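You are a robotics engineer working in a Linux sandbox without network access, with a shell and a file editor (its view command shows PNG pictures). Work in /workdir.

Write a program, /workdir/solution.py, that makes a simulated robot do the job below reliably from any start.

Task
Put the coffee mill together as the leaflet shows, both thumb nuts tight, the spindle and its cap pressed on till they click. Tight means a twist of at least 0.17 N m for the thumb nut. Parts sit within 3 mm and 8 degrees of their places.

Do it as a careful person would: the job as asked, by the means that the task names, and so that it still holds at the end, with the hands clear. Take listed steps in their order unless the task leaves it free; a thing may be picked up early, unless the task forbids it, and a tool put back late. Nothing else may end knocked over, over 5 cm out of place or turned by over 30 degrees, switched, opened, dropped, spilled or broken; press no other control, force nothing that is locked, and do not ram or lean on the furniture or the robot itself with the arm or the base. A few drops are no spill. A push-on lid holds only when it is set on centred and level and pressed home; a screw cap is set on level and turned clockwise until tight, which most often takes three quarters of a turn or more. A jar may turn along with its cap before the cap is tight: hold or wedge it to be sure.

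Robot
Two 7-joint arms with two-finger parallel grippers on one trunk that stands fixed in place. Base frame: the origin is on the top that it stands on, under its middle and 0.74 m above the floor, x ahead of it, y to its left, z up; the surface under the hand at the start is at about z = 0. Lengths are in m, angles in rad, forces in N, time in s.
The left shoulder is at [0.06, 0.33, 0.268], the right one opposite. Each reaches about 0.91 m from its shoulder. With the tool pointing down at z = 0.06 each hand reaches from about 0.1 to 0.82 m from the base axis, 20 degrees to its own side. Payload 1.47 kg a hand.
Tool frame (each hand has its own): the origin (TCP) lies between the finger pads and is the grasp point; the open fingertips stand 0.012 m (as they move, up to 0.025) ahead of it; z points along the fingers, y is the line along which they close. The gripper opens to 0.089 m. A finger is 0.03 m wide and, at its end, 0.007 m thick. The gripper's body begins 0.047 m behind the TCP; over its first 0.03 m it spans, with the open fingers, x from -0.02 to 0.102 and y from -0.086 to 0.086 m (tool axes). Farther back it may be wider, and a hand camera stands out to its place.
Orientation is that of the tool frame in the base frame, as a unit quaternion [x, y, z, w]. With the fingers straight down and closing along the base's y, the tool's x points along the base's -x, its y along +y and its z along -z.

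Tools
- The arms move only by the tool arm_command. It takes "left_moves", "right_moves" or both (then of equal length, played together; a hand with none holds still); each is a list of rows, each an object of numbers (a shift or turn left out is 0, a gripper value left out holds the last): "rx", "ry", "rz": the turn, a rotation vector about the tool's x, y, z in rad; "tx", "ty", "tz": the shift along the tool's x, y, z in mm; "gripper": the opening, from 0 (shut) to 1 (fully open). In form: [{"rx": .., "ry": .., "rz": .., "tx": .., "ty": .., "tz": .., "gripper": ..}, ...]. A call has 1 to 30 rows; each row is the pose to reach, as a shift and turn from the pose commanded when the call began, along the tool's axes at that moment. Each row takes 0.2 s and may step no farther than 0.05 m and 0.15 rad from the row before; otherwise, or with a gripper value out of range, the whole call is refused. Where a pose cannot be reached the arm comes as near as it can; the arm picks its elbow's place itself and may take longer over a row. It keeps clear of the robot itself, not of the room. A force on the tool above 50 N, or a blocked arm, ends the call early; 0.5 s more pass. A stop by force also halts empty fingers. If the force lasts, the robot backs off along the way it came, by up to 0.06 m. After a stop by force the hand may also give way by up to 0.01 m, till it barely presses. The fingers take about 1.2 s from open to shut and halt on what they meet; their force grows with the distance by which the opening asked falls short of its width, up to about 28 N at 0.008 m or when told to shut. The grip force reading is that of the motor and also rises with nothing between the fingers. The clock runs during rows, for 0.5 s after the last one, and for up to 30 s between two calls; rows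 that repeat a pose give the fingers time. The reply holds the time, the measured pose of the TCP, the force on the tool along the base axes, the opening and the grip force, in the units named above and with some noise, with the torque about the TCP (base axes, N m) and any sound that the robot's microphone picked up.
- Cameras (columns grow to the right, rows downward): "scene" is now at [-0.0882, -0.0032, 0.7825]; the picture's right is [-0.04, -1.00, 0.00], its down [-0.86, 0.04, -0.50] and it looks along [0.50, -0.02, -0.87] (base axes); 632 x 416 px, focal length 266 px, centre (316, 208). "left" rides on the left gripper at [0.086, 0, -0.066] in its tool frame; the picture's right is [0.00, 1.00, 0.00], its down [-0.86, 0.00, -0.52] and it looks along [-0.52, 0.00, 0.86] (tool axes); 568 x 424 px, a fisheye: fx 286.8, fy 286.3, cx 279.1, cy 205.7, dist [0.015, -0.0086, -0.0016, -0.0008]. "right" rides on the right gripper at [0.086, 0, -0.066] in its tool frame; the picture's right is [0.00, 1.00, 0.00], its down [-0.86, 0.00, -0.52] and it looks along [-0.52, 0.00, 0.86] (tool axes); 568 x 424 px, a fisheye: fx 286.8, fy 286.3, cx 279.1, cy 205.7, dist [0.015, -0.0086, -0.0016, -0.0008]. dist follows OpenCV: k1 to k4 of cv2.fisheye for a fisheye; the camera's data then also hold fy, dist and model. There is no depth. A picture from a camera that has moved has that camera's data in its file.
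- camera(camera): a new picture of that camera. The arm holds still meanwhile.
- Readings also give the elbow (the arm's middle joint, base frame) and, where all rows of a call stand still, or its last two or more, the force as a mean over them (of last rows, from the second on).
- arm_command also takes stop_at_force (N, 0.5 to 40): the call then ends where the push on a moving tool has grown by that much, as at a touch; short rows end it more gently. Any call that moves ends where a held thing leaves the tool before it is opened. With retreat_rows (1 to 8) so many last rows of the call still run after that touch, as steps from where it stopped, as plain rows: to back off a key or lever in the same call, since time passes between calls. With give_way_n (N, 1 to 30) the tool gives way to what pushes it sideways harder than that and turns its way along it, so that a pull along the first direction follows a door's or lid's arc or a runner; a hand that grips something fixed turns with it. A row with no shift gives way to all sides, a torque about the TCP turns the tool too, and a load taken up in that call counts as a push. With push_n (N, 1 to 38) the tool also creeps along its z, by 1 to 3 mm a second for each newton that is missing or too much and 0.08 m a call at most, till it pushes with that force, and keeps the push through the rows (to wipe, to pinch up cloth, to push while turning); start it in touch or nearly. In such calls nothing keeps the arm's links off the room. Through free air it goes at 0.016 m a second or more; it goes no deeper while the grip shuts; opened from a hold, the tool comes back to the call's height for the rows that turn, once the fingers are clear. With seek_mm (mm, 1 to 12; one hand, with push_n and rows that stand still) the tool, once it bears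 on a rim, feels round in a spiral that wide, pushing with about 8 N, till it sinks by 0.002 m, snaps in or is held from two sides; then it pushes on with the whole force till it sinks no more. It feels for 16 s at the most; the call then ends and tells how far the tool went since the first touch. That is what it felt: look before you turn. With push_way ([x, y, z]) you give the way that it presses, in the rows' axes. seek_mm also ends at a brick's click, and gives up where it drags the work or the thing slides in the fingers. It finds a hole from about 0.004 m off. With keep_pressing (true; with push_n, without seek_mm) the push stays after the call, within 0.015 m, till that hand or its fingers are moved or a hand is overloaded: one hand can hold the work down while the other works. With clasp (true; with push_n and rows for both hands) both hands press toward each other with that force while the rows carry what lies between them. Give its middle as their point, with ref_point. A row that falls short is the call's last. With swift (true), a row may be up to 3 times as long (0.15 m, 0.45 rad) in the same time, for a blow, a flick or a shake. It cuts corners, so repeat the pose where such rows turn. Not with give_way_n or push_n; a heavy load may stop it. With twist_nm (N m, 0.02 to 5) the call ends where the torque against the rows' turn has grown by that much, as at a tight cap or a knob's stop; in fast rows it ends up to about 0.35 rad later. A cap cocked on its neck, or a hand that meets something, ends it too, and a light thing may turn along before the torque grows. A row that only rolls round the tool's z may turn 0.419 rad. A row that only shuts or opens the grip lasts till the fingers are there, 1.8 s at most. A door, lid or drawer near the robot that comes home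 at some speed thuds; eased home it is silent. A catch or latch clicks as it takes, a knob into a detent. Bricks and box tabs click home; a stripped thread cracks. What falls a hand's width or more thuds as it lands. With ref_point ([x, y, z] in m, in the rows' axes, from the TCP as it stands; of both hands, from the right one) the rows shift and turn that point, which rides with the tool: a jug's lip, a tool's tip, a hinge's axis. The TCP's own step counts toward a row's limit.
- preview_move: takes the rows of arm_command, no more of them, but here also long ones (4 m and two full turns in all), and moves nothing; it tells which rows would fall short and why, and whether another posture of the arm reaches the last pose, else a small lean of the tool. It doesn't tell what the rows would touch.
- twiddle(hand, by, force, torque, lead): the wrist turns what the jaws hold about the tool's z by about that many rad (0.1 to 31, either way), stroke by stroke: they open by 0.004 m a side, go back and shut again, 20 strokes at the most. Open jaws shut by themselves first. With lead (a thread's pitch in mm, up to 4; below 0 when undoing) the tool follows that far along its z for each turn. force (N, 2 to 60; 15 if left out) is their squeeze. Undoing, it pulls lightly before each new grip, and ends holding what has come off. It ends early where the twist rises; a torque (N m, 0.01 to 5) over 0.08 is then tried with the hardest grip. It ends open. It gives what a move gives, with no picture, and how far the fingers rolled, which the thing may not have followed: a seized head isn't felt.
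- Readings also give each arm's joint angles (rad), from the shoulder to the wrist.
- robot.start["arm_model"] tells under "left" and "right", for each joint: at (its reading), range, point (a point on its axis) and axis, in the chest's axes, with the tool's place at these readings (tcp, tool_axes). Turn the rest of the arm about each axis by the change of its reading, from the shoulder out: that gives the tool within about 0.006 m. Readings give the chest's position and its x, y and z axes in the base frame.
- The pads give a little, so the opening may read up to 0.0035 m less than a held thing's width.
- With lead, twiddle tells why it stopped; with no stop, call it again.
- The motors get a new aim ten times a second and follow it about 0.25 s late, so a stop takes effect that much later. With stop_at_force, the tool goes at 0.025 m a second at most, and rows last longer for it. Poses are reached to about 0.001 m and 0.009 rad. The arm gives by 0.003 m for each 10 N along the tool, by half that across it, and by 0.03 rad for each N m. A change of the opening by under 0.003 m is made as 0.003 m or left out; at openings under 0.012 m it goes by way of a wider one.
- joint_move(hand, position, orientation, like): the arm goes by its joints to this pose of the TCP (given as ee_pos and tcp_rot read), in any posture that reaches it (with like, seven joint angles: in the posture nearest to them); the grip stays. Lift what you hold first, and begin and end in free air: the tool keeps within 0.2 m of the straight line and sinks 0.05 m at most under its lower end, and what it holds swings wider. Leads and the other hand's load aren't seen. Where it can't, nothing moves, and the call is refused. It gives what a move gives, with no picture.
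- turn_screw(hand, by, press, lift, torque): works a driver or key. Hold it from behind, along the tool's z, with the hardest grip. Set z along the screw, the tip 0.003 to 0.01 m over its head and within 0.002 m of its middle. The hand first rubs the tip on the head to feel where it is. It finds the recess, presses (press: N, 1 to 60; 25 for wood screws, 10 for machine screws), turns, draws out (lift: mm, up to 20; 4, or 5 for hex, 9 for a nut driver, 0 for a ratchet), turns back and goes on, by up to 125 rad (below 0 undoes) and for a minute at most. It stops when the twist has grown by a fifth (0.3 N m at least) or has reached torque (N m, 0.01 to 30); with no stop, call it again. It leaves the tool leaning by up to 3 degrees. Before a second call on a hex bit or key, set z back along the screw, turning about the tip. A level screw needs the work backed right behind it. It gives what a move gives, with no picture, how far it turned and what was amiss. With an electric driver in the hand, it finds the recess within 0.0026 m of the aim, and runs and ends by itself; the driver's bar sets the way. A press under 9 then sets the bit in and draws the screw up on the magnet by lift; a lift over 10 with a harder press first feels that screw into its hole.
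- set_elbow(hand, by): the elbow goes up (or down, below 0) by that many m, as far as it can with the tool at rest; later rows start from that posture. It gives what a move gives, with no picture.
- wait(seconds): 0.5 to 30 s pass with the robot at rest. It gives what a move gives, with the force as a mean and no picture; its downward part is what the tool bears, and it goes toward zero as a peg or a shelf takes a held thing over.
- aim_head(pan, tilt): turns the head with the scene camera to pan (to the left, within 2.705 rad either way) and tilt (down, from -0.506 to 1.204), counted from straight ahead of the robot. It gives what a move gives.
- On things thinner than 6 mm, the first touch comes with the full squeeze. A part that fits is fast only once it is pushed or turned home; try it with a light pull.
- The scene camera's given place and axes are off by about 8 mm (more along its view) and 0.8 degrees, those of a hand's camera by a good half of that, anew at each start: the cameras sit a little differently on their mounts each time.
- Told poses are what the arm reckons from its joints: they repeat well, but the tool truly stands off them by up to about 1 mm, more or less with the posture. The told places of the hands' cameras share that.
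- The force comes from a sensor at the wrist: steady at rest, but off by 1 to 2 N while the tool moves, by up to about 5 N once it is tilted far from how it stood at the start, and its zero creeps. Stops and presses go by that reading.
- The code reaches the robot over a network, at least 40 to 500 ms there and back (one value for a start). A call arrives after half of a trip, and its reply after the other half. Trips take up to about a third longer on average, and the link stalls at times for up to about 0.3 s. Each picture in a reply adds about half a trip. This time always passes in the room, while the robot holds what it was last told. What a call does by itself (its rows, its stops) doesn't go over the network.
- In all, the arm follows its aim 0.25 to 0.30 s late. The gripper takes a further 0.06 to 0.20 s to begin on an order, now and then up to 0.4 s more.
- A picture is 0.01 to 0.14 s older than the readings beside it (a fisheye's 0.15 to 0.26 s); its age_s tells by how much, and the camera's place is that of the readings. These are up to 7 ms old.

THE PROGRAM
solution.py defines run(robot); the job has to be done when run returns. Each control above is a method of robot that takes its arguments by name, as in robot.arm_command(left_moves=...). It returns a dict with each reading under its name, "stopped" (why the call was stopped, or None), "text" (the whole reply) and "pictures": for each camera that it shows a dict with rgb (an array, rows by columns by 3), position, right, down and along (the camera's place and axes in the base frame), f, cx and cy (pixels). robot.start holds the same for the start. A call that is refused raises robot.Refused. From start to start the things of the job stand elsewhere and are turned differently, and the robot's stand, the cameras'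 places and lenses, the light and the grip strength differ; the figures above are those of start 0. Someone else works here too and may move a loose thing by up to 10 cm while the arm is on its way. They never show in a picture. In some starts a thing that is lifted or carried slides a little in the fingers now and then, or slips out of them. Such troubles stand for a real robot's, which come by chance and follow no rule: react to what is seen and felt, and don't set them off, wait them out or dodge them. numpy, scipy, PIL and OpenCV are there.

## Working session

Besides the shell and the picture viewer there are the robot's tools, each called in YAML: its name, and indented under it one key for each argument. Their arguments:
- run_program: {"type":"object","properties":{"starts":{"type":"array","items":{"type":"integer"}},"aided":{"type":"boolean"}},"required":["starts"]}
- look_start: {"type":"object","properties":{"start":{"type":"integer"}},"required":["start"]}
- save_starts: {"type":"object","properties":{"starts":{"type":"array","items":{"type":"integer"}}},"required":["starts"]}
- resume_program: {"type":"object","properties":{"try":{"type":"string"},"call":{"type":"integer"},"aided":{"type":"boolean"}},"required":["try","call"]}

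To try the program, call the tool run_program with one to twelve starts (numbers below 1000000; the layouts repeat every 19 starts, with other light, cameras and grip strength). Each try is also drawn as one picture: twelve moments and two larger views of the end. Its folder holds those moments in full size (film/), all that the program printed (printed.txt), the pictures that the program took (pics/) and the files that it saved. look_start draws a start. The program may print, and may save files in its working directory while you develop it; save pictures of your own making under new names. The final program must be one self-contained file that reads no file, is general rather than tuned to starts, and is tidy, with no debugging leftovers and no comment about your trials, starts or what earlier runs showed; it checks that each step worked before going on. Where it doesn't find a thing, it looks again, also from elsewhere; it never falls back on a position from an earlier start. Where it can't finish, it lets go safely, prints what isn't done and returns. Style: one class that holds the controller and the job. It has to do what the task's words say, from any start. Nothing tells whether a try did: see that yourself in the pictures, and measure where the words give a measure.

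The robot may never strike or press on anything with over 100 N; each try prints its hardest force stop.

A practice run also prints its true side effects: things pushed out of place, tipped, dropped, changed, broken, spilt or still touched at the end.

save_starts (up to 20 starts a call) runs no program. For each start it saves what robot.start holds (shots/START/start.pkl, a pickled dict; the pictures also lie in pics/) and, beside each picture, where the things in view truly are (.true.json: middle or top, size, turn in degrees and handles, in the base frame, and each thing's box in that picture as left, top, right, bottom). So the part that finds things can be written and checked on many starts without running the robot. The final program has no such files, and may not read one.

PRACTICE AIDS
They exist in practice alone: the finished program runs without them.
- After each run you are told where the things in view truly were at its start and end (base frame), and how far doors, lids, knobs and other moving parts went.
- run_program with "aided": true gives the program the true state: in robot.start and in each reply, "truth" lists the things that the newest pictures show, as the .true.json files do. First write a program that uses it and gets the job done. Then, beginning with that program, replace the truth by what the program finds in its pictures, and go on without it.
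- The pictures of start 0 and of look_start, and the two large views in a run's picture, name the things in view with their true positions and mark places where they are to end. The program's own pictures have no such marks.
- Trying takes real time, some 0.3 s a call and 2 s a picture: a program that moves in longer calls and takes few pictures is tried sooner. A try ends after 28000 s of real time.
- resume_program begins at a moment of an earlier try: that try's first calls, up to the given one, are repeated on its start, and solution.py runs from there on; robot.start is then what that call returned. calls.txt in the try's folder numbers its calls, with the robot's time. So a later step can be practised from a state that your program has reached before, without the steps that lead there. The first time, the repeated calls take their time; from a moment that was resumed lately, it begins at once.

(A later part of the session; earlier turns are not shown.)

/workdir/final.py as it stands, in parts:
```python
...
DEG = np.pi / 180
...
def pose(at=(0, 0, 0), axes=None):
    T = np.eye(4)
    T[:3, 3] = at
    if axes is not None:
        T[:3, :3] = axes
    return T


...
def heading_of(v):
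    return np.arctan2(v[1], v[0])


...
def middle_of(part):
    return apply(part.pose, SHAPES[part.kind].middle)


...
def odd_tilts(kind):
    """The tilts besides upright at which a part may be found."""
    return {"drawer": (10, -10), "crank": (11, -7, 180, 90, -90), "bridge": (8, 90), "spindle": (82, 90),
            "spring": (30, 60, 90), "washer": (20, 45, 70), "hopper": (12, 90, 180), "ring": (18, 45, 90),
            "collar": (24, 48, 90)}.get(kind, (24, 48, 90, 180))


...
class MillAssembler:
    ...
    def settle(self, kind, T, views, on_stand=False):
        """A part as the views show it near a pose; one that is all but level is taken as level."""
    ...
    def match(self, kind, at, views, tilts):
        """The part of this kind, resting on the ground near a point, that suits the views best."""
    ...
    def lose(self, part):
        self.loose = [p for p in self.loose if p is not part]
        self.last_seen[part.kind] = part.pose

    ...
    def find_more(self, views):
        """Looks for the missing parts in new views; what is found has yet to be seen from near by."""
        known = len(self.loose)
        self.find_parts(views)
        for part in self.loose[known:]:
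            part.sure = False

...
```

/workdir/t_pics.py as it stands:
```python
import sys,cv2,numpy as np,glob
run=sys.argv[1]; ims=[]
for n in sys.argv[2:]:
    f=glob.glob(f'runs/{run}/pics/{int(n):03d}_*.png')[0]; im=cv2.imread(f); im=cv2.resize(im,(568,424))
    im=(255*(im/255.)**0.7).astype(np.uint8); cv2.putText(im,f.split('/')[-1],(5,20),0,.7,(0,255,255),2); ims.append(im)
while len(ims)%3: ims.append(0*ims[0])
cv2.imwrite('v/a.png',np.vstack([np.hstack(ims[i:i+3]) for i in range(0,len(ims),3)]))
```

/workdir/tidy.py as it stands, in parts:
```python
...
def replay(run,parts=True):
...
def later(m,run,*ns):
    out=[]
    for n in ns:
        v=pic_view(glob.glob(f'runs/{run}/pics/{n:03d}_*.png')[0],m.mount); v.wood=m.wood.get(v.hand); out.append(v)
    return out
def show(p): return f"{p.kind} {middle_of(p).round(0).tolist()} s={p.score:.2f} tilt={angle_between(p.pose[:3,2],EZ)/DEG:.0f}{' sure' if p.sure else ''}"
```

run_program:
  starts: [225,217,209,210,211,212,213,214,215,223,219,221]

```text
start 225: the program ran to its end; ended at 524 s after 259 calls; force stops 0; side effects: none; picture: runs/038_start225/film.png
truly, at the start (base frame, m): coffee mill case middle [0.242, 0.0, 0.072], turned -173.0 degrees; grounds box middle [0.224, 0.442, 0.019], turned 77.0 degrees; cone burr middle [0.386, 0.281, 0.02], turned -147.0 degrees; ring burr middle [0.417, 0.349, 0.02], turned -14.0 degrees; burr spring middle [0.304, 0.216, 0.019], turned 134.0 degrees; thrust washer middle [0.26, 0.25, 0.018], turned -90.0 degrees; copper hopper middle [0.078, 0.16, 0.025], turned 4.0 degrees; bridge bar middle [0.41, -0.2, 0.02], turned -90.0 degrees; grind collar middle [0.492, -0.25, 0.009], turned -40.0 degrees; crank arm middle [0.25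, -0.245, 0.021], turned 1.0 degrees; crank grip middle [0.296, -0.343, 0.026], turned 21.0 degrees; mill spindle middle [0.41, 0.165, 0.063], turned -90.0 degrees; thumb nut middle [0.301, -0.195, 0.015], turned -119.0 degrees; thumb nut middle [0.402, -0.067, 0.007], turned -2.0 degrees; spindle cap middle [0.308, -0.284, 0.016], turned -163.0 degrees; blue burr board middle [0.33, 0.245, 0.017], turned -90.0 degrees
truly, at the end (base frame, m): coffee mill case middle [0.242, -0.001, 0.072], turned -173.0 degrees; grounds box middle [0.238, 0.033, 0.03], turned 7.0 degrees; cone burr middle [0.386, 0.281, 0.02], turned -147.0 degrees; ring burr middle [0.417, 0.349, 0.02], turned -14.0 degrees; burr spring middle [0.304, 0.216, 0.019], turned 134.0 degrees; thrust washer middle [0.26, 0.25, 0.018], turned -90.0 degrees; copper hopper middle [0.078, 0.16, 0.025], turned 4.0 degrees; bridge bar middle [0.41, -0.2, 0.02], turned -90.0 degrees; grind collar middle [0.492, -0.25, 0.009], turned -40.0 degrees; crank arm middle [0.25, -0.245, 0.021], turned 1.0 degrees; crank grip middle [0.296, -0.343, 0.026], turned 21.0 degrees; mill spindle middle [0.41, 0.165, 0.063], turned -90.0 degrees; thumb nut middle [0.301, -0.195, 0.015], turned -119.0 degrees; thumb nut middle [0.402, -0.067, 0.007], turned -2.0 degrees; spindle cap middle [0.308, -0.284, 0.016], turned -163.0 degrees
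Trouble at 170 s, with the drawer: the drawer slipped out of the fingers.
Trouble at 298 s, with the drawer: the drawer did not go home.
Trouble at 314 s, with the drawer: the drawer did not go home.
Trouble at 330 s, with the drawer: the drawer did not go home.
Trouble at 345 s, with the drawer: the drawer did not go home.
Trouble at 360 s, with the drawer: the drawer did not go home.
Trouble at 375 s, with the drawer: the drawer did not go home.
Trouble at 390 s, with the drawer: the drawer did not go home.
Trouble at 405 s, with the drawer: the drawer did not go home.
Trouble at 420 s, with the drawer: the drawer did not go home.
Trouble at 435 s, with the drawer: the drawer did not go home.
Trouble at 451 s, with the drawer: the drawer did not go home.
Trouble at 466 s, with the drawer: the drawer did not go home.
Trouble at 481 s, with the drawer: the drawer did not go home.
Trouble at 497 s, with the drawer: the drawer did not go home.
Trouble at 513 s, with the drawer: the drawer did not go home.
Not done: drawer, spindle, cone, ring, spring, washer, hopper, bridge, first nut, second nut, collar, crank, cap, grip.

start 217: the program ran to its end; ended at 1380 s after 553 calls; force stops 0; side effects: none; picture: runs/038_start217/film.png
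truly, at the start (base frame, m): coffee mill case middle [0.185, 0.068, 0.072], turned 115.0 degrees; grounds box middle [0.029, 0.186, 0.019], turned -147.0 degrees; cone burr middle [0.463, 0.384, 0.012], turned -121.0 degrees; ring burr middle [0.274, 0.396, 0.02], turned 134.0 degrees; burr spring middle [0.317, 0.291, 0.019], turned 59.0 degrees; thrust washer middle [0.21, 0.3, 0.018], turned -90.0 degrees; copper hopper middle [0.176, 0.416, 0.03], turned 105.0 degrees; bridge bar middle [0.36, -0.15, 0.02], turned -90.0 degrees; grind collar middle [0.265, -0.062, 0.014], turned -41.0 degrees; crank arm middle [0.139, -0.163, 0.013], turned 82.0 degrees; crank grip middle [0.239, -0.392, 0.018], turned 127.0 degrees; mill spindle middle [0.36, 0.215, 0.063], turned -90.0 degrees; thumb nut middle [0.254, -0.301, 0.015], turned -139.0 degrees; thumb nut middle [0.206, -0.151, 0.015], turned 32.0 degrees; spindle cap middle [0.247, -0.197, 0.016], turned -112.0 degrees; coffee mill leaflet middle [0.516, 0.032, 0.133], turned -89.0 degrees
truly, at the end (base frame, m): coffee mill case middle [0.185, 0.068, 0.072], turned 115.0 degrees; grounds box middle [0.204, 0.076, 0.031], turned 115.0 degrees; cone burr middle [0.185, 0.068, 0.084], turned 172.0 degrees; ring burr middle [0.186, 0.068, 0.072], turned 144.0 degrees; copper hopper middle [0.185, 0.068, 0.097], turned 58.0 degrees; bridge bar middle [0.185, 0.067, 0.126], turned -65.0 degrees; grind collar middle [0.185, 0.068, 0.139], turned -50.0 degrees; crank arm middle [0.17, 0.102, 0.159], turned 113.0 degrees; crank grip middle [0.155, 0.138, 0.167], turned 15.0 degrees; thumb nut middle [0.167, 0.108, 0.136], turned -154.0 degrees; thumb nut middle [0.203, 0.028, 0.136], turned 71.0 degrees; spindle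 cap middle [0.185, 0.068, 0.169], turned 46.0 degrees
Trouble at 187 s, with the drawer: no way for the arm.
Trouble at 187 s, with the drawer: no way for the arm.
Trouble at 841 s, with the second nut: the fingers did not close on the nut.
The coffee mill is put together.

start 209: the program ran to its end; ended at 1140 s after 478 calls; force stops 0; side effects: none; picture: runs/038_start209/film.png
truly, at the start (base frame, m): coffee mill case middle [0.284, -0.033, 0.072], turned -100.0 degrees; grounds box middle [0.286, 0.11, 0.027], turned -116.0 degrees; cone burr middle [0.441, 0.22, 0.02], turned 150.0 degrees; ring burr middle [0.452, 0.311, 0.02], turned 108.0 degrees; burr spring middle [0.394, 0.229, 0.019], turned -29.0 degrees; thrust washer middle [0.31, 0.2, 0.018], turned -90.0 degrees; copper hopper middle [0.18, 0.239, 0.025], turned -135.0 degrees; bridge bar middle [0.46, -0.25, 0.02], turned -90.0 degrees; grind collar middle [0.461, -0.463, 0.009], turned 127.0 degrees; crank arm middle [0.47, -0.373, 0.021], turned 89.0 degrees; crank grip middle [0.224, -0.293, 0.018], turned 90.0 degrees; mill spindle middle [0.46, 0.115, 0.063], turned -90.0 degrees; thumb nut middle [0.632, -0.347, 0.007], turned 39.0 degrees; thumb nut middle [0.35, -0.366, 0.015], turned 177.0 degrees; spindle cap middle [0.358, -0.281, 0.016], turned -89.0 degrees; coffee mill leaflet middle [0.6, -0.05, 0.133], turned -90.0 degrees
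truly, at the end (base frame, m): coffee mill case middle [0.284, -0.033, 0.072], turned -100.0 degrees; grounds box middle [0.264, -0.029, 0.031], turned -100.0 degrees; cone burr middle [0.284, -0.033, 0.084], turned 35.0 degrees; ring burr middle [0.284, -0.032, 0.072], turned -156.0 degrees; burr spring middle [0.284, -0.034, 0.107], turned 81.0 degrees; thrust washer middle [0.284, -0.033, 0.119], turned 50.0 degrees; copper hopper middle [0.284, -0.033, 0.097], turned 5.0 degrees; bridge bar middle [0.284, -0.033, 0.126], turned 80.0 degrees; grind collar middle [0.284, -0.034, 0.139], turned -63.0 degrees; crank arm middle [0.278, -0.07, 0.159], turned -100.0 degrees; crank grip middle [0.271, -0.108, 0.167], turned 125.0 degrees; mill spindle middle [0.284, -0.033, 0.115], turned -159.0 degrees; thumb nut middle [0.276, -0.076, 0.136], turned 48.0 degrees; thumb nut middle [0.292, 0.01, 0.136], turned -23.0 degrees; spindle cap middle [0.284, -0.033, 0.169], turned 141.0 degrees
The coffee mill is put together.

start 210: the program ran to its end; ended at 1257 s after 540 calls; force stops 0; side effects: none; picture: runs/038_start210/film.png
truly, at the start (base frame, m): coffee mill case middle [0.266, 0.098, 0.072], turned -90.0 degrees; grounds box middle [0.3, 0.28, 0.027], turned 103.0 degrees; cone burr middle [0.541, 0.342, 0.012], turned -91.0 degrees; ring burr middle [0.285, 0.483, 0.02], turned -110.0 degrees; burr spring middle [0.296, 0.39, 0.019], turned -77.0 degrees; thrust washer middle [0.222, 0.374, 0.018], turned -77.0 degrees; copper hopper middle [0.163, 0.503, 0.03], turned 118.0 degrees; bridge bar middle [0.41, -0.1, 0.02], turned -90.0 degrees; grind collar middle [0.093, -0.075, 0.009], turned -59.0 degrees; crank arm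 middle [0.195, -0.038, 0.018], turned -179.0 degrees; crank grip middle [0.171, -0.263, 0.018], turned 172.0 degrees; mill spindle middle [0.387, 0.323, 0.063], turned -77.0 degrees; thumb nut middle [0.276, -0.193, 0.015], turned -32.0 degrees; thumb nut middle [0.48, -0.2, 0.007], turned -158.0 degrees; spindle cap middle [0.345, -0.173, 0.016], turned -80.0 degrees; coffee mill leaflet middle [0.558, 0.067, 0.133], turned -89.0 degrees
truly, at the end (base frame, m): coffee mill case middle [0.266, 0.098, 0.072], turned -90.0 degrees; grounds box middle [0.248, 0.098, 0.031], turned -90.0 degrees; burr spring middle [0.266, 0.098, 0.107], turned -134.0 degrees; thrust washer middle [0.266, 0.098, 0.119], turned -89.0 degrees; copper hopper middle [0.267, 0.097, 0.097], turned 34.0 degrees; bridge bar middle [0.266, 0.098, 0.126], turned 90.0 degrees; grind collar middle [0.266, 0.098, 0.139], turned -118.0 degrees; crank arm middle [0.267, 0.061, 0.159], turned -89.0 degrees; crank grip middle [0.267, 0.022, 0.167], turned 169.0 degrees; thumb nut middle [0.266, 0.142, 0.136], turned 127.0 degrees; thumb nut middle [0.266, 0.054, 0.136], turned -73.0 degrees; spindle cap middle [0.266, 0.098, 0.169], turned -171.0 degrees
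Trouble at 1017 s, with the crank: the fingers did not close on the crank.
The coffee mill is put together.

start 211: the program ran to its end; ended at 1278 s after 525 calls; force stops 0; side effects: none; picture: runs/038_start211/film.png
truly, at the start (base frame, m): coffee mill case middle [0.295, -0.052, 0.072], turned -69.0 degrees; grounds box middle [0.132, 0.072, 0.019], turned 21.0 degrees; cone burr middle [0.544, 0.219, 0.012], turned 83.0 degrees; ring burr middle [0.474, 0.382, 0.012], turned 140.0 degrees; burr spring middle [0.357, 0.185, 0.019], turned -180.0 degrees; thrust washer middle [0.31, 0.2, 0.018], turned -90.0 degrees; copper hopper middle [0.458, 0.023, 0.025], turned -103.0 degrees; bridge bar middle [0.46, -0.25, 0.02], turned -90.0 degrees; grind collar middle [0.534, -0.463, 0.009], turned -119.0 degrees; crank arm middle [0.322, -0.297, 0.026], turned 86.0 degrees; crank grip middle [0.481, -0.49, 0.018], turned 51.0 degrees; mill spindle middle [0.46, 0.115, 0.063], turned -90.0 degrees; thumb nut middle [0.343, -0.483, 0.007], turned -110.0 degrees; thumb nut middle [0.445, -0.338, 0.015], turned 95.0 degrees; spindle cap middle [0.39, -0.295, 0.016], turned -90.0 degrees; blue burr board middle [0.38, 0.195, 0.017], turned -90.0 degrees
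truly, at the end (base frame, m): coffee mill case middle [0.295, -0.052, 0.072], turned -69.0 degrees; grounds box middle [0.276, -0.059, 0.031], turned -69.0 degrees; cone burr middle [0.295, -0.052, 0.084], turned -45.0 degrees; ring burr middle [0.295, -0.052, 0.072], turned -18.0 degrees; burr spring middle [0.295, -0.051, 0.107], turned 82.0 degrees; thrust washer middle [0.295, -0.052, 0.119], turned -84.0 degrees; copper hopper middle [0.295, -0.052, 0.097], turned -67.0 degrees; bridge bar middle [0.296, -0.052, 0.126], turned -69.0 degrees; grind collar middle [0.295, -0.052, 0.139], turned 22.0 degrees; crank arm middle [0.307, -0.087, 0.159], turned -71.0 degrees; crank grip middle [0.32, -0.124, 0.167], turned 39.0 degrees; mill spindle middle [0.295, -0.052, 0.115], turned -67.0 degrees; thumb nut middle [0.311, -0.093, 0.136], turned -121.0 degrees; thumb nut middle [0.279, -0.011, 0.136], turned -31.0 degrees; spindle cap middle [0.295, -0.052, 0.169], turned -173.0 degrees
Trouble at 594 s, with the first nut: the nut is no longer where it was.
The coffee mill is put together.

start 212: the program ran to its end; ended at 1135 s after 466 calls; force stops 0; side effects: none; picture: runs/038_start212/film.png
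truly, at the start (base frame, m): coffee mill case middle [0.34, 0.014, 0.072], turned 88.0 degrees; grounds box middle [0.556, 0.381, 0.019], turned -58.0 degrees; cone burr middle [0.402, 0.112, 0.017], turned 95.0 degrees; ring burr middle [0.184, 0.129, 0.012], turned -95.0 degrees; burr spring middle [0.364, 0.217, 0.019], turned 134.0 degrees; thrust washer middle [0.31, 0.25, 0.018], turned -90.0 degrees; copper hopper middle [0.199, 0.271, 0.025], turned 43.0 degrees; bridge bar middle [0.46, -0.2, 0.02], turned -90.0 degrees; grind collar middle [0.388, -0.451, 0.009], turned -147.0 degrees; crank arm middle [0.361, -0.164, 0.021], turned -121.0 degrees; crank grip middle [0.186, -0.109, 0.018], turned -114.0 degrees; mill spindle middle [0.46, 0.165, 0.063], turned -90.0 degrees; thumb nut middle [0.365, -0.362, 0.015], turned 101.0 degrees; thumb nut middle [0.204, -0.232, 0.007], turned -86.0 degrees; spindle cap middle [0.358, -0.253, 0.016], turned 29.0 degrees; blue crank board middle [0.38, -0.245, 0.01], turned -90.0 degrees
truly, at the end (base frame, m): coffee mill case middle [0.34, 0.014, 0.072], turned 88.0 degrees; grounds box middle [0.36, 0.013, 0.031], turned 89.0 degrees; cone burr middle [0.339, 0.014, 0.084], turned -131.0 degrees; ring burr middle [0.34, 0.015, 0.072], turned -22.0 degrees; copper hopper middle [0.34, 0.016, 0.097], turned 147.0 degrees; bridge bar middle [0.34, 0.015, 0.126], turned -92.0 degrees; grind collar middle [0.34, 0.014, 0.139], turned -134.0 degrees; crank arm middle [0.341, 0.051, 0.159], turned 89.0 degrees; crank grip middle [0.342, 0.091, 0.167], turned 124.0 degrees; thumb nut middle [0.341, 0.058, 0.136], turned -93.0 degrees; thumb nut middle [0.339, -0.03, 0.136], turned 122.0 degrees; spindle cap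 middle [0.34, 0.014, 0.169], turned 177.0 degrees
The coffee mill is put together.

start 213: the program ran to its end; ended at 2746 s after 1005 calls; force stops 0; side effects: none; picture: runs/038_start213/film.png
truly, at the start (base frame, m): coffee mill case middle [0.257, -0.063, 0.072], turned 177.0 degrees; grounds box middle [0.259, 0.122, 0.027], turned 58.0 degrees; cone burr middle [0.377, 0.144, 0.02], turned 95.0 degrees; ring burr middle [0.495, 0.219, 0.012], turned -179.0 degrees; burr spring middle [0.294, 0.209, 0.019], turned -96.0 degrees; thrust washer middle [0.26, 0.2, 0.018], turned -90.0 degrees; copper hopper middle [0.278, 0.385, 0.025], turned 134.0 degrees; bridge bar middle [0.41, -0.25, 0.02], turned -90.0 degrees; grind collar middle [0.303, -0.404, 0.017], turned 6.0 degrees; crank arm middle [0.292, -0.172, 0.021], turned -164.0 degrees; crank grip middle [0.184, -0.199, 0.018], turned -170.0 degrees; mill spindle middle [0.41, 0.115, 0.063], turned -90.0 degrees; thumb nut middle [0.509, -0.358, 0.007], turned 149.0 degrees; thumb nut middle [0.26, -0.34, 0.015], turned 23.0 degrees; spindle cap middle [0.323, -0.263, 0.016], turned 61.0 degrees; coffee mill leaflet middle [0.562, -0.038, 0.133], turned -92.0 degrees
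truly, at the end (base frame, m): coffee mill case middle [0.257, -0.063, 0.072], turned 177.0 degrees; grounds box middle [0.257, -0.043, 0.031], turned 177.0 degrees; cone burr middle [0.257, -0.063, 0.084], turned -148.0 degrees; ring burr middle [0.256, -0.063, 0.072], turned 29.0 degrees; burr spring middle [0.256, -0.064, 0.107], turned 68.0 degrees; thrust washer middle [0.257, -0.063, 0.119], turned 27.0 degrees; copper hopper middle [0.256, -0.063, 0.097], turned -94.0 degrees; bridge bar middle [0.256, -0.062, 0.126], turned -3.0 degrees; grind collar middle [0.257, -0.063, 0.138], turned -162.0 degrees; crank arm middle [0.22, -0.062, 0.159], turned 179.0 degrees; crank grip middle [0.18, -0.062, 0.167], turned -141.0 degrees; thumb nut middle [0.213, -0.061, 0.136], turned 53.0 degrees; thumb nut middle [0.3, -0.065, 0.136], turned 13.0 degrees; spindle cap middle [0.257, -0.063, 0.169], turned -119.0 degrees
Trouble at 1130 s, with the crank: the crank slipped out of the fingers.
Trouble at 1216 s, with the crank: something is in the way of the crank.
Trouble at 1276 s, with the crank: something is in the way of the crank.
Trouble at 1649 s, with the crank: the crank was not found.
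Trouble at 1791 s, with the crank: something is in the way of the crank.
Trouble at 1847 s, with the crank: something is in the way of the crank.
Trouble at 1906 s, with the crank: something is in the way of the crank.
Trouble at 2035 s, with the crank: something is in the way of the crank.
Trouble at 2101 s, with the crank: something is in the way of the crank.
Trouble at 2190 s, with the crank: the crank slipped out of the fingers.
Trouble at 2408 s, with the crank: the crank slipped out of the fingers.
Trouble at 2472 s, with the crank: the crank slipped out of the fingers.
The coffee mill is put together.

start 214: the program ran to its end; ended at 1195 s after 479 calls; force stops 0; side effects: none; picture: runs/038_start214/film.png
truly, at the start (base frame, m): coffee mill case middle [0.343, -0.089, 0.072], turned -174.0 degrees; grounds box middle [0.245, 0.085, 0.026], turned -87.0 degrees; cone burr middle [0.43, 0.104, 0.02], turned 19.0 degrees; ring burr middle [0.527, 0.328, 0.012], turned 107.0 degrees; burr spring middle [0.379, 0.126, 0.019], turned -54.0 degrees; thrust washer middle [0.293, 0.142, 0.018], turned -90.0 degrees; copper hopper middle [0.288, 0.278, 0.031], turned 109.0 degrees; bridge bar middle [0.46, -0.3, 0.02], turned -90.0 degrees; grind collar middle [0.663, -0.422, 0.009], turned -175.0 degrees; crank arm middle [0.41, -0.235, 0.021], turned 97.0 degrees; crank grip middle [0.183, -0.395, 0.018], turned -80.0 degrees; mill spindle middle [0.443, 0.056, 0.063], turned -90.0 degrees; thumb nut middle [0.196, -0.208, 0.007], turned -129.0 degrees; thumb nut middle [0.588, -0.371, 0.007], turned 70.0 degrees; spindle cap middle [0.336, -0.348, 0.016], turned -132.0 degrees; blue burr board middle [0.363, 0.136, 0.017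], turned -90.0 degrees
truly, at the end (base frame, m): coffee mill case middle [0.343, -0.089, 0.072], turned -174.0 degrees; grounds box middle [0.341, -0.069, 0.031], turned -174.0 degrees; cone burr middle [0.343, -0.089, 0.084], turned 69.0 degrees; ring burr middle [0.343, -0.089, 0.072], turned -158.0 degrees; burr spring middle [0.343, -0.089, 0.107], turned -93.0 degrees; copper hopper middle [0.344, -0.089, 0.097], turned 116.0 degrees; bridge bar middle [0.343, -0.089, 0.126], turned -175.0 degrees; grind collar middle [0.343, -0.089, 0.139], turned 10.0 degrees; crank arm middle [0.306, -0.093, 0.159], turned -174.0 degrees; crank grip middle [0.267, -0.097, 0.167], turned -58.0 degrees; mill spindle middle [0.343, -0.089, 0.115], turned -160.0 degrees; thumb nut middle [0.387, -0.085, 0.136], turned 94.0 degrees; thumb nut middle [0.299, -0.093, 0.136], turned 26.0 degrees; spindle cap middle [0.343, -0.089, 0.169], turned -171.0 degrees
The coffee mill is put together.

start 215: the program ran to its end; ended at 1416 s after 585 calls; force stops 0; side effects: none; picture: runs/038_start215/film.png
truly, at the start (base frame, m): coffee mill case middle [0.283, 0.023, 0.072], turned -83.0 degrees; grounds box middle [0.228, 0.184, 0.023], turned -104.0 degrees; cone burr middle [0.212, 0.262, 0.012], turned 163.0 degrees; ring burr middle [0.437, 0.477, 0.012], turned 177.0 degrees; burr spring middle [0.363, 0.292, 0.019], turned -169.0 degrees; thrust washer middle [0.31, 0.3, 0.018], turned -90.0 degrees; copper hopper middle [0.189, 0.456, 0.025], turned 170.0 degrees; bridge bar middle [0.46, -0.15, 0.02], turned -90.0 degrees; grind collar middle [0.189, -0.1, 0.009], turned 91.0 degrees; crank arm middle [0.242, -0.213, 0.013], turned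 112.0 degrees; crank grip middle [0.33, -0.085, 0.026], turned 20.0 degrees; mill spindle middle [0.46, 0.215, 0.063], turned -90.0 degrees; thumb nut middle [0.481, -0.327, 0.011], turned -154.0 degrees; thumb nut middle [0.406, 0.108, 0.007], turned -5.0 degrees; spindle cap middle [0.376, -0.157, 0.016], turned 103.0 degrees; coffee mill leaflet middle [0.621, 0.089, 0.133], turned -90.0 degrees
truly, at the end (base frame, m): coffee mill case middle [0.283, 0.023, 0.072], turned -83.0 degrees; grounds box middle [0.263, 0.02, 0.031], turned -83.0 degrees; ring burr middle [0.283, 0.023, 0.072], turned 169.0 degrees; copper hopper middle [0.283, 0.022, 0.097], turned 87.0 degrees; bridge bar middle [0.282, 0.023, 0.126], turned -83.0 degrees; grind collar middle [0.283, 0.023, 0.139], turned 172.0 degrees; crank arm middle [0.287, -0.014, 0.159], turned -83.0 degrees; crank grip middle [0.291, -0.053, 0.167], turned 101.0 degrees; thumb nut middle [0.288, -0.021, 0.136], turned -24.0 degrees; thumb nut middle [0.278, 0.066, 0.136], turned -29.0 degrees; spindle cap middle [0.283, 0.023, 0.169], turned 34.0 degrees
Trouble at 1292 s, with the grip: the grip was not found.
The coffee mill is put together.

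start 223: the program ran to its end; ended at 1248 s after 570 calls; force stops 0; side effects: none; picture: runs/038_start223/film.png
truly, at the start (base frame, m): coffee mill case middle [0.294, -0.012, 0.072], turned 162.0 degrees; grounds box middle [0.214, 0.343, 0.024], turned 177.0 degrees; cone burr middle [0.421, 0.414, 0.012], turned 116.0 degrees; ring burr middle [0.213, 0.119, 0.018], turned -67.0 degrees; burr spring middle [0.339, 0.226, 0.019], turned -95.0 degrees; thrust washer middle [0.264, 0.233, 0.018], turned -95.0 degrees; copper hopper middle [0.328, 0.423, 0.025], turned -101.0 degrees; bridge bar middle [0.46, -0.2, 0.02], turned -90.0 degrees; grind collar middle [0.475, -0.419, 0.009], turned 107.0 degrees; crank arm middle [0.54, -0.372, 0.013], turned -58.0 degrees; crank grip middle [0.442, -0.05, 0.018], turned 19.0 degrees; mill spindle middle [0.406, 0.134, 0.063], turned -95.0 degrees; thumb nut middle [0.136, -0.145, 0.007], turned 87.0 degrees; thumb nut middle [0.135, -0.253, 0.007], turned 86.0 degrees; spindle cap middle [0.346, -0.249, 0.016], turned -113.0 degrees; blue crank board middle [0.38, -0.245, 0.01], turned -90.0 degrees
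truly, at the end (base frame, m): coffee mill case middle [0.294, -0.012, 0.072], turned 162.0 degrees; grounds box middle [0.205, 0.355, 0.019], turned 176.0 degrees; cone burr middle [0.421, 0.414, 0.012], turned 116.0 degrees; ring burr middle [0.213, 0.119, 0.018], turned -67.0 degrees; burr spring middle [0.339, 0.226, 0.019], turned -95.0 degrees; thrust washer middle [0.264, 0.233, 0.018], turned -95.0 degrees; copper hopper middle [0.328, 0.423, 0.025], turned -101.0 degrees; bridge bar middle [0.46, -0.2, 0.02], turned -90.0 degrees; grind collar middle [0.475, -0.419, 0.009], turned 107.0 degrees; crank arm middle [0.54, -0.372, 0.013], turned -58.0 degrees; crank grip middle [0.442, -0.05, 0.018], turned 19.0 degrees; mill spindle middle [0.406, 0.134, 0.063], turned -95.0 degrees; thumb nut middle [0.136, -0.145, 0.007], turned 87.0 degrees; thumb nut middle [0.135, -0.253, 0.007], turned 86.0 degrees; spindle cap middle [0.346, -0.249, 0.016], turned -113.0 degrees
Trouble at 174 s, with the drawer: something is in the way of the drawer.
Trouble at 220 s, with the drawer: something is in the way of the drawer.
Trouble at 280 s, with the drawer: no way for the arm.
Trouble at 294 s, with the drawer: something is in the way of the drawer.
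Trouble at 386 s, with the drawer: something is in the way of the drawer.
Trouble at 441 s, with the drawer: something is in the way of the drawer.
Trouble at 494 s, with the drawer: something is in the way of the drawer.
Trouble at 596 s, with the drawer: something is in the way of the drawer.
Trouble at 651 s, with the drawer: something is in the way of the drawer.
Trouble at 752 s, with the drawer: something is in the way of the drawer.
Trouble at 805 s, with the drawer: something is in the way of the drawer.
Trouble at 909 s, with the drawer: something is in the way of the drawer.
Trouble at 963 s, with the drawer: something is in the way of the drawer.
Trouble at 1068 s, with the drawer: something is in the way of the drawer.
Trouble at 1124 s, with the drawer: something is in the way of the drawer.
Trouble at 1232 s, with the drawer: something is in the way of the drawer.
Not done: drawer, spindle, cone, ring, spring, washer, hopper, bridge, first nut, second nut, collar, crank, cap, grip.

start 219: the program ran to its end; ended at 1640 s after 743 calls; force stops 0; side effects: none; picture: runs/038_start219/film.png
truly, at the start (base frame, m): coffee mill case middle [0.342, 0.095, 0.072], turned 0.0 degrees; grounds box middle [0.227, 0.263, 0.024], turned 26.0 degrees; cone burr middle [0.394, 0.191, 0.012], turned 177.0 degrees; ring burr middle [0.568, 0.431, 0.012], turned -65.0 degrees; burr spring middle [0.375, 0.381, 0.019], turned 135.0 degrees; thrust washer middle [0.294, 0.36, 0.018], turned -90.0 degrees; copper hopper middle [0.364, 0.462, 0.033], turned 70.0 degrees; bridge bar middle [0.448, -0.114, 0.02], turned -91.0 degrees; grind collar middle [0.419, -0.292, 0.014], turned 1.0 degrees; crank arm middle [0.246, -0.062, 0.019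], turned -139.0 degrees; crank grip middle [0.559, -0.188, 0.018], turned -12.0 degrees; mill spindle middle [0.444, 0.274, 0.063], turned -90.0 degrees; thumb nut middle [0.474, 0.034, 0.007], turned 161.0 degrees; thumb nut middle [0.605, -0.198, 0.007], turned 5.0 degrees; spindle cap middle [0.347, -0.193, 0.016], turned -81.0 degrees; coffee mill leaflet middle [0.61, 0.074, 0.133], turned -89.0 degrees
truly, at the end (base frame, m): coffee mill case middle [0.341, 0.097, 0.072], turned -1.0 degrees; grounds box middle [0.34, 0.077, 0.031], turned -1.0 degrees; ring burr middle [0.341, 0.096, 0.072], turned -32.0 degrees; copper hopper middle [0.34, 0.096, 0.097], turned -25.0 degrees; bridge bar middle [0.341, 0.097, 0.126], turned -2.0 degrees; grind collar middle [0.341, 0.097, 0.139], turned -108.0 degrees; crank arm middle [0.378, 0.096, 0.159], turned -2.0 degrees; crank grip middle [0.417, 0.095, 0.167], turned 151.0 degrees; mill spindle middle [0.341, 0.097, 0.115], turned -17.0 degrees; thumb nut middle [0.297, 0.098, 0.136], turned -17.0 degrees; thumb nut middle [0.385, 0.096, 0.136], turned 48.0 degrees; spindle cap middle [0.341, 0.097, 0.169], turned -53.0 degrees
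Trouble at 412 s, with the ring: the ring would not go on.
Trouble at 472 s, with the ring: the ring would not go on.
Trouble at 533 s, with the ring: the ring would not go on.
Trouble at 628 s, with the spring: the spring slipped out of the fingers.
Trouble at 1332 s, with the collar: the fingers did not close on the collar.
Trouble at 1447 s, with the crank: the crank slipped out of the fingers.
The coffee mill is put together.

start 221: the program ran to its end; ended at 1517 s after 578 calls; force stops 0; side effects: none; picture: runs/038_start221/film.png
truly, at the start (base frame, m): coffee mill case middle [0.22, 0.1, 0.072], turned -90.0 degrees; grounds box middle [0.243, 0.226, 0.027], turned -73.0 degrees; cone burr middle [0.272, 0.417, 0.02], turned 88.0 degrees; ring burr middle [0.375, 0.527, 0.012], turned 91.0 degrees; burr spring middle [0.247, 0.3, 0.019], turned 138.0 degrees; thrust washer middle [0.21, 0.35, 0.018], turned -90.0 degrees; copper hopper middle [-0.003, 0.219, 0.025], turned 115.0 degrees; bridge bar middle [0.36, -0.1, 0.02], turned -90.0 degrees; grind collar middle [0.19, -0.001, 0.009], turned 64.0 degrees; crank arm middle [0.206, -0.249, 0.021], turned 167.0 degrees; crank grip middle [0.235, -0.337, 0.018], turned 52.0 degrees; mill spindle middle [0.36, 0.265, 0.063], turned -90.0 degrees; thumb nut middle [0.106, -0.217, 0.007], turned 145.0 degrees; thumb nut middle [0.449, -0.182, 0.007], turned 158.0 degrees; spindle cap middle [0.247, -0.193, 0.016], turned 161.0 degrees; coffee mill leaflet middle [0.514, 0.089, 0.133], turned -89.0 degrees
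truly, at the end (base frame, m): coffee mill case middle [0.22, 0.1, 0.072], turned -90.0 degrees; grounds box middle [0.2, 0.1, 0.031], turned -90.0 degrees; cone burr middle [0.22, 0.1, 0.084], turned 54.0 degrees; ring burr middle [0.22, 0.1, 0.072], turned 77.0 degrees; copper hopper middle [0.22, 0.099, 0.097], turned -169.0 degrees; bridge bar middle [0.219, 0.099, 0.126], turned 90.0 degrees; grind collar middle [0.22, 0.1, 0.139], turned -146.0 degrees; crank arm middle [0.221, 0.063, 0.159], turned -88.0 degrees; crank grip middle [0.222, 0.024, 0.167], turned -155.0 degrees; thumb nut middle [0.22, 0.144, 0.136], turned 91.0 degrees; thumb nut middle [0.22, 0.056, 0.136], turned -87.0 degrees; spindle cap middle [0.22, 0.1, 0.169], turned -42.0 degrees
Trouble at 461 s, with the ring: the fingers did not close on the ring.
The coffee mill is put together.
```

```bash
cd /workdir; cp solution.py fallback_038.py; cp -r src src_bak10; awk '$2>150 && $2<300' runs/038_start225/calls.txt | grep camera | tr '\n' ';'; ls runs/038_start225/pics | grep png | sort -n | sed -n 23,45p | tr '\n' ' '; cat src/f_zgrips.py; sed -n 88,125p src/c_parts.py
```

```text
70 158.2 s camera;75 164.5 s camera;81 172.7 s camera;84 178.5 s camera;87 206.6 s camera;90 210.3 s camera;95 216.5 s camera;99 233.4 s camera;104 239.7 s camera;110 247.5 s camera;088_left.png 094_left.png 101_left.png 104_left.png 108_left.png 111_left.png 117_left.png 122_left.png 127_left.png 134_left.png # ---------------------------------------------------------------- ways to hold a part

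LEANS = (0, 9, 14, -14, 19, 25, -25, 35, -35, 45, -45, -55)


def turnings(kind):
    """The turns that leave a part as it is: about its own z and, for some, end over end."""
    step = 15 if SHAPES[kind].round else 180 if kind == "bridge" else 360
    flips = [np.eye(4), end_over_end(kind)] if kind in SAME_BOTH_ENDS else [np.eye(4)]
    return [flip @ spin(EZ * a * DEG) for flip in flips for a in range(0, 360, step)]


def rest_tilts(kind, from_below):
    """The tilts at which a part may be set down; one that is upside down is righted by stages."""
    if kind == "spindle":
        return (90,)
    return (75, 90, 120) if from_below else (0, 35, 90) if kind == "crank" else (0, 90)


@lru_cache(None)
def grips(kind, from_below=False):
    """Tool poses in a part's frame that close across its waist, the best ones first.

    Each has its pivot: a frame between the pads, with the part's z and the fingers closing along y.
    """
    width, low, high = CONE_FOOT if from_below and kind == "cone" else WAISTS[kind]
    tip, span = tip_reach(width), high - low
    waist = np.outer(np.linspace(low, high, 49), EZ)
    flip = pose((low + high) * EZ, turn(np.pi * EY)) if from_below else np.eye(4)
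    heights = [low - 3, low - 1.5, *(high - d for d in (48, 36, 27, 20, 15, 12, 9, 7, 5.5) if d < span), low]
    sides = np.arange(0, 360, {"crank": 30, "drawer": 180}.get(kind, 360)) * DEG
    lengthwise = itertools.product(sides, LEANS, heights, (0, 10, -10), [0])
    crosswise = itertools.product(sides, (65, -65, 78, -78, 90, -90, 104, -104), [(low + high) / 2],
                                  (0, -16) if kind == "crank" else (0, 10, -10), {min(width / 2 - 1.5, 7), 2})
    found = []
    for side, lean, height, aside, depth in (*lengthwise, *crosswise):
        G = flip @ pose(height * EZ, tool_axes(side, lean * DEG)) @ pose((aside * np.sign(lean), 0, depth - tip))
        x, _, z = apply(inverse(G), waist).T
        between = (np.abs(x) < 14) & (z < tip + 0.01) & (z > tip - 36)
        overlap = span * between.mean()
        if (overlap >= min(3.5 if aside < -10 else 5, 0.9 * span) and (lean or not aside)
                and (span < 12 or height >= low)
                and clearance(hand_body(round(width + 2)), [G], [part_body(kind)], 1) > 0.2):
            firmness = min(overlap + max(0, low - height), 30)
            cost = (0.25 * bool(lean) + abs(lean) / 25 + 0.015 * abs(aside) + 5 / firmness
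                    + 0.4 * abs(np.sin(side)) + 0.2 * (depth == 2))
            found.append(Record(pose=G, width=width, side=side, lean=lean, cost=cost, from_below=from_below,
                                pivot=pose(waist[between].mean(0), turn(side * EZ))))
    return sorted(found, key=lambda g: g.cost)


def fingertips_at(point):
    """Poses in which the shut fingers have their lowest edge at a point."""
    for heading, lean in itertools.product(range(0, 360, 30), (0, 20, -20, 35)):
        axes = tool_axes(heading * DEG, lean * DEG)
        points = hand_body(0).points @ axes.T
        yield pose(point - points[points[:, 2] < points[:, 2].min() + 0.5].mean(0), axes)


def likely_hole(aims, landings, spread):
    """Where to try next, after a part aimed at some points has landed on a rim at others.

    The hole is near the first aim but under none of the landings, and since rims are rounded a part
    sinks the deeper the nearer to the hole it lands.
    """
    spots = grid(4, 0.2) + aims[0]

    def caught(at):
        return 0.85 * np.exp(-(length((spots - at)[:, :2]) / 0.65) ** 4)

    odds = (1 + length((spots - aims[0]) / [0.9, 0.55, 1] / spread) ** 2 / 6) ** -4
    for aim, at in zip(aims, landings):
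        odds *= (1 - caught(at)) * (1 - 0.5 * caught(aim))
    heights = landings[:, 2]
    misses = heights - 0.65 * np.minimum(length((spots[:, None] - landings)[..., :2]), 3)
    odds *= 0.2 + np.exp(len(heights) * (heights.var() - misses.var(1)) / (2 * 0.38 ** 2))
    return max(spots[odds >= 0.05 * odds.max()], key=lambda spot: odds @ caught(spot))
# The parts that click home, with the forces to try on them while they are in the fingers.
PRESSES = {"spindle": (18,), "cap": (12, 18)}

# Where each part is held: its width between the fingers, and the heights that have this width.
WAISTS = {"drawer": (56.3, 8, 36), "spindle": (8, 52, 100), "cone": (18.4, 18, 23.8), "ring": (47.6, 0, 23.8),
          "spring": (14, 0, 22), "washer": (23.6, 0, 3.6), "hopper": (60.2, 0, 50), "bridge": (24, 0, 6.8),
          "nut": (24.2, 4, 14), "collar": (29.8, 0, 17.6), "crank": (19.8, 0, 11.8), "cap": (17.1, 0, 13),
          "grip": (24.5, 22, 31)}
CONE_FOOT = 29.5, 0, 5.5

# The parts that may go on either way up. The spindle looks alike at both ends, but only its top takes the cap.
SAME_BOTH_ENDS = ("ring", "spring", "washer", "collar", "bridge")


def middle_of(part):
    return apply(part.pose, SHAPES[part.kind].middle)


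def top_of(part):
    hull = apply(part.pose, SHAPES[part.kind].hull)
    return hull[hull[:, 2] > hull[:, 2].max() - 1].mean(0)


def end_over_end(kind):
    middle = pose(SHAPES[kind].middle)
    return middle @ spin(EY * np.pi) @ inverse(middle)


def hanging_crank(heading, droop):
    """The crank's pose on the case, with the rim of its hub on the collar."""
    return STEPS["crank"].pose @ pose(9.9 * droop * EZ) @ HUB @ spin(heading * EZ) @ spin(droop * EY) @ inverse(HUB)


def odd_tilts(kind):
    """The tilts besides upright at which a part may be found."""
    return {"drawer": (10, -10), "crank": (11, -7, 180, 90, -90), "bridge": (8, 90), "spindle": (82, 90),
            "spring": (30, 60, 90), "washer": (20, 45, 70), "hopper": (12, 90, 180), "ring": (18, 45, 90),
            "collar": (24, 48, 90)}.get(kind, (24, 48, 90, 180))
```

```bash
cd /workdir; python t_pics.py 038_start225 101 104 108 111 117 134; cat > t_225.py <<'E'
from tidy import *
m,V=replay('038_start225')
m.lose([p for p in m.loose if p.kind=='drawer'][0])
W=later(m,'038_start225',101,104); m.find_more(W); p=[p for p in m.loose if p.kind=='drawer'][0]; print(show(p),heading_of(p.pose[:3,0])/DEG)
X=later(m,'038_start225',108,111,117)
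m.lose(p); at=middle_of(p)
for q in (m.settle('drawer',p.pose,X),m.match('drawer',at,X,(0,)),m.match('drawer',at,X,odd_tilts('drawer'))): print(show(q),heading_of(q.pose[:3,0])/DEG)
pickle.dump(({k:v for k,v in vars(m).items() if k not in('robot',)},W,X,p),open('m225.pkl','wb'))
E
time python t_225.py
```

```text
  room table [18.66 -0.55 -0.23] [277.92  -4.8 ]
  room leaflet [20.28  5.53 -0.06] [460.64  20.03]
  opening -0.09 6.3 10.76
  opening -0.14 4.5 11.08
  known [('spring', 0.55, 0)] missing []
  known [('spring', 0.55, 0), ('drawer', 0.6, 0)] missing []
drawer [270.0, 357.0, 27.0] s=0.60 tilt=0 -165.36203486324703
drawer [270.0, 356.0, 27.0] s=0.62 tilt=0 -165.44081632906986
drawer [270.0, 356.0, 27.0] s=0.62 tilt=0 -165.4588272263987
drawer [270.0, 356.0, 27.0] s=0.62 tilt=0 -165.45211286753513
real	1m26.373s
user	1m31.279s
sys	0m2.278s
```

View /workdir/v/a.png

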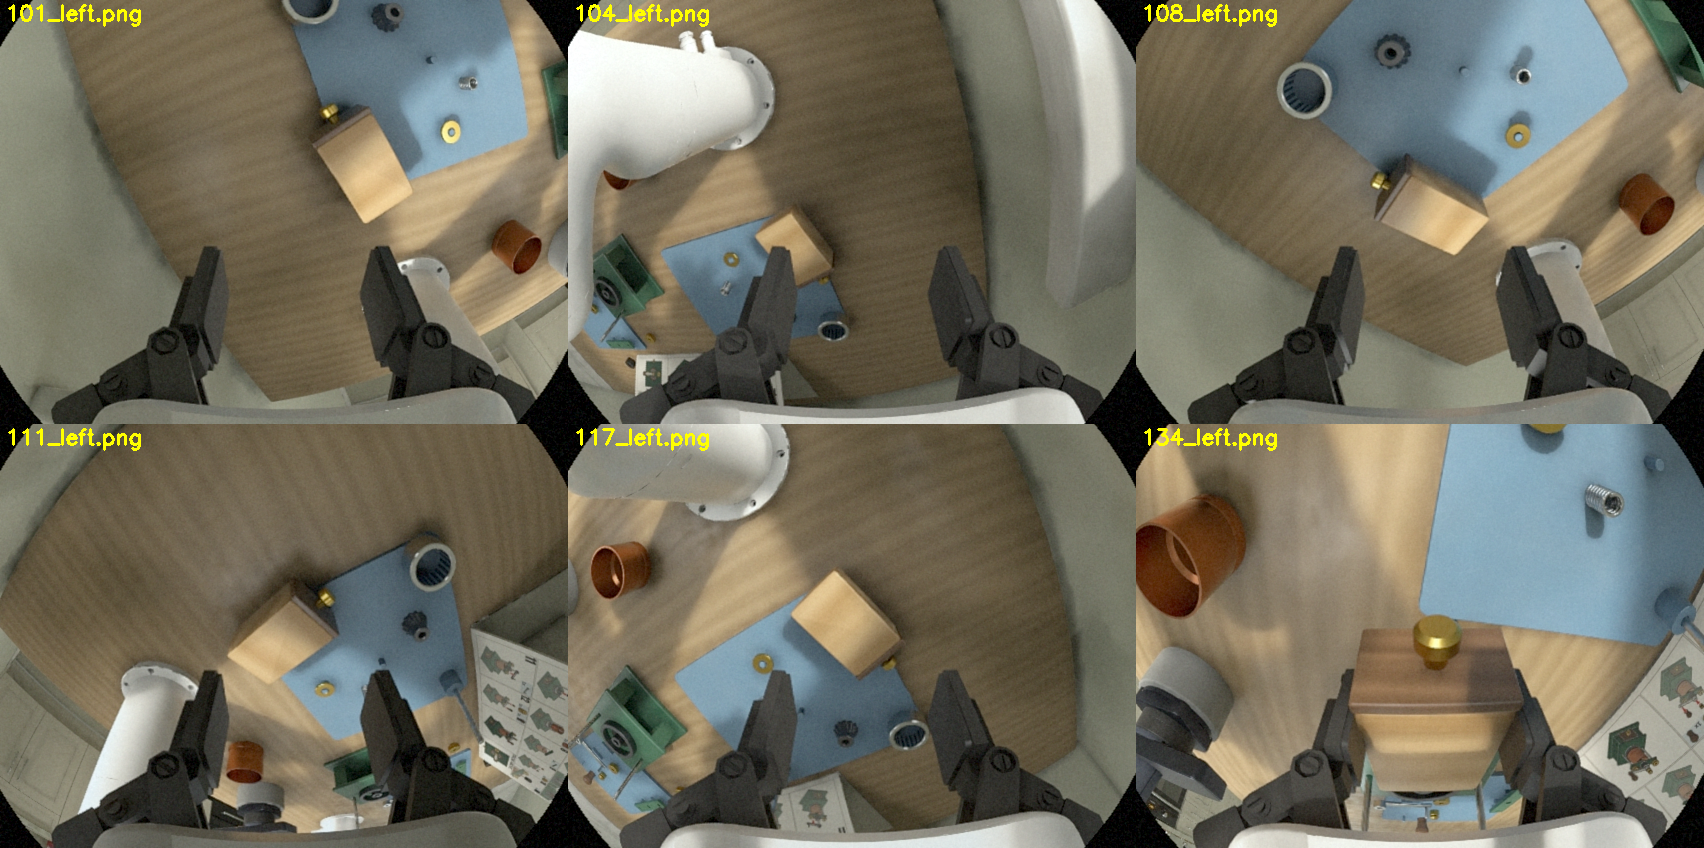

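```bash
cd /workdir; cmp solution.py runs/038_start221/solution.py && echo "solution.py is the file that ran"; grep -n "^TIGHT\|TIGHT =" solution.py; python - <<'E'
import cv2,glob,numpy as np
ims=[]
for s in (209,210,211,212,213,214,215,223,219,221):
    F=sorted(glob.glob(f'runs/038_start{s}/film/*')); 
    if s==209: print([f.split('/')[-1] for f in F])
    f=[x for x in F if 'scene' in x or True]
    im=cv2.imread(f'runs/038_start{s}/film.png')[400:600,960:1280]
    im=cv2.resize(im[40:170,80:240],None,fx=2.4,fy=2.4,interpolation=cv2.INTER_CUBIC); cv2.putText(im,str(s),(5,25),0,.9,(0,255,255),2); ims.append(im)
cv2.imwrite('v/end.png',np.vstack([np.hstack(ims[:5]),np.hstack(ims[5:])]))
E
```

```text
solution.py is the file that ran
315:PITCH, NUT_DOWN, TIGHT = 1.0, 129.2, 0.25
['00_0s.png', '01_35s.png', '02_61s.png', '03_105s.png', '04_174s.png', '05_217s.png', '06_309s.png', '07_383s.png', '08_547s.png', '09_898s.png', '10_995s.png', '11_1140s.png']
```

View /workdir/v/end.png

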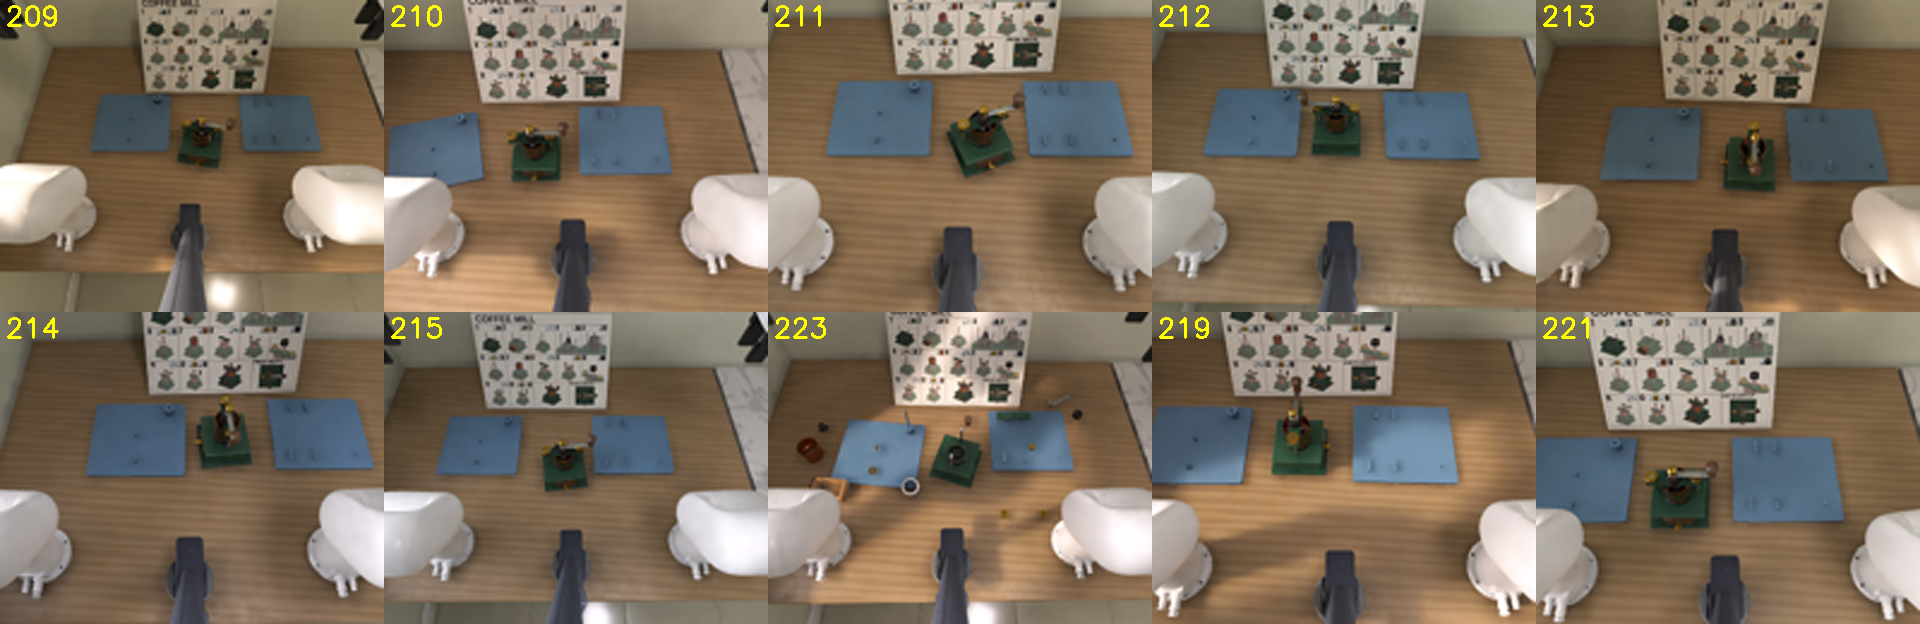

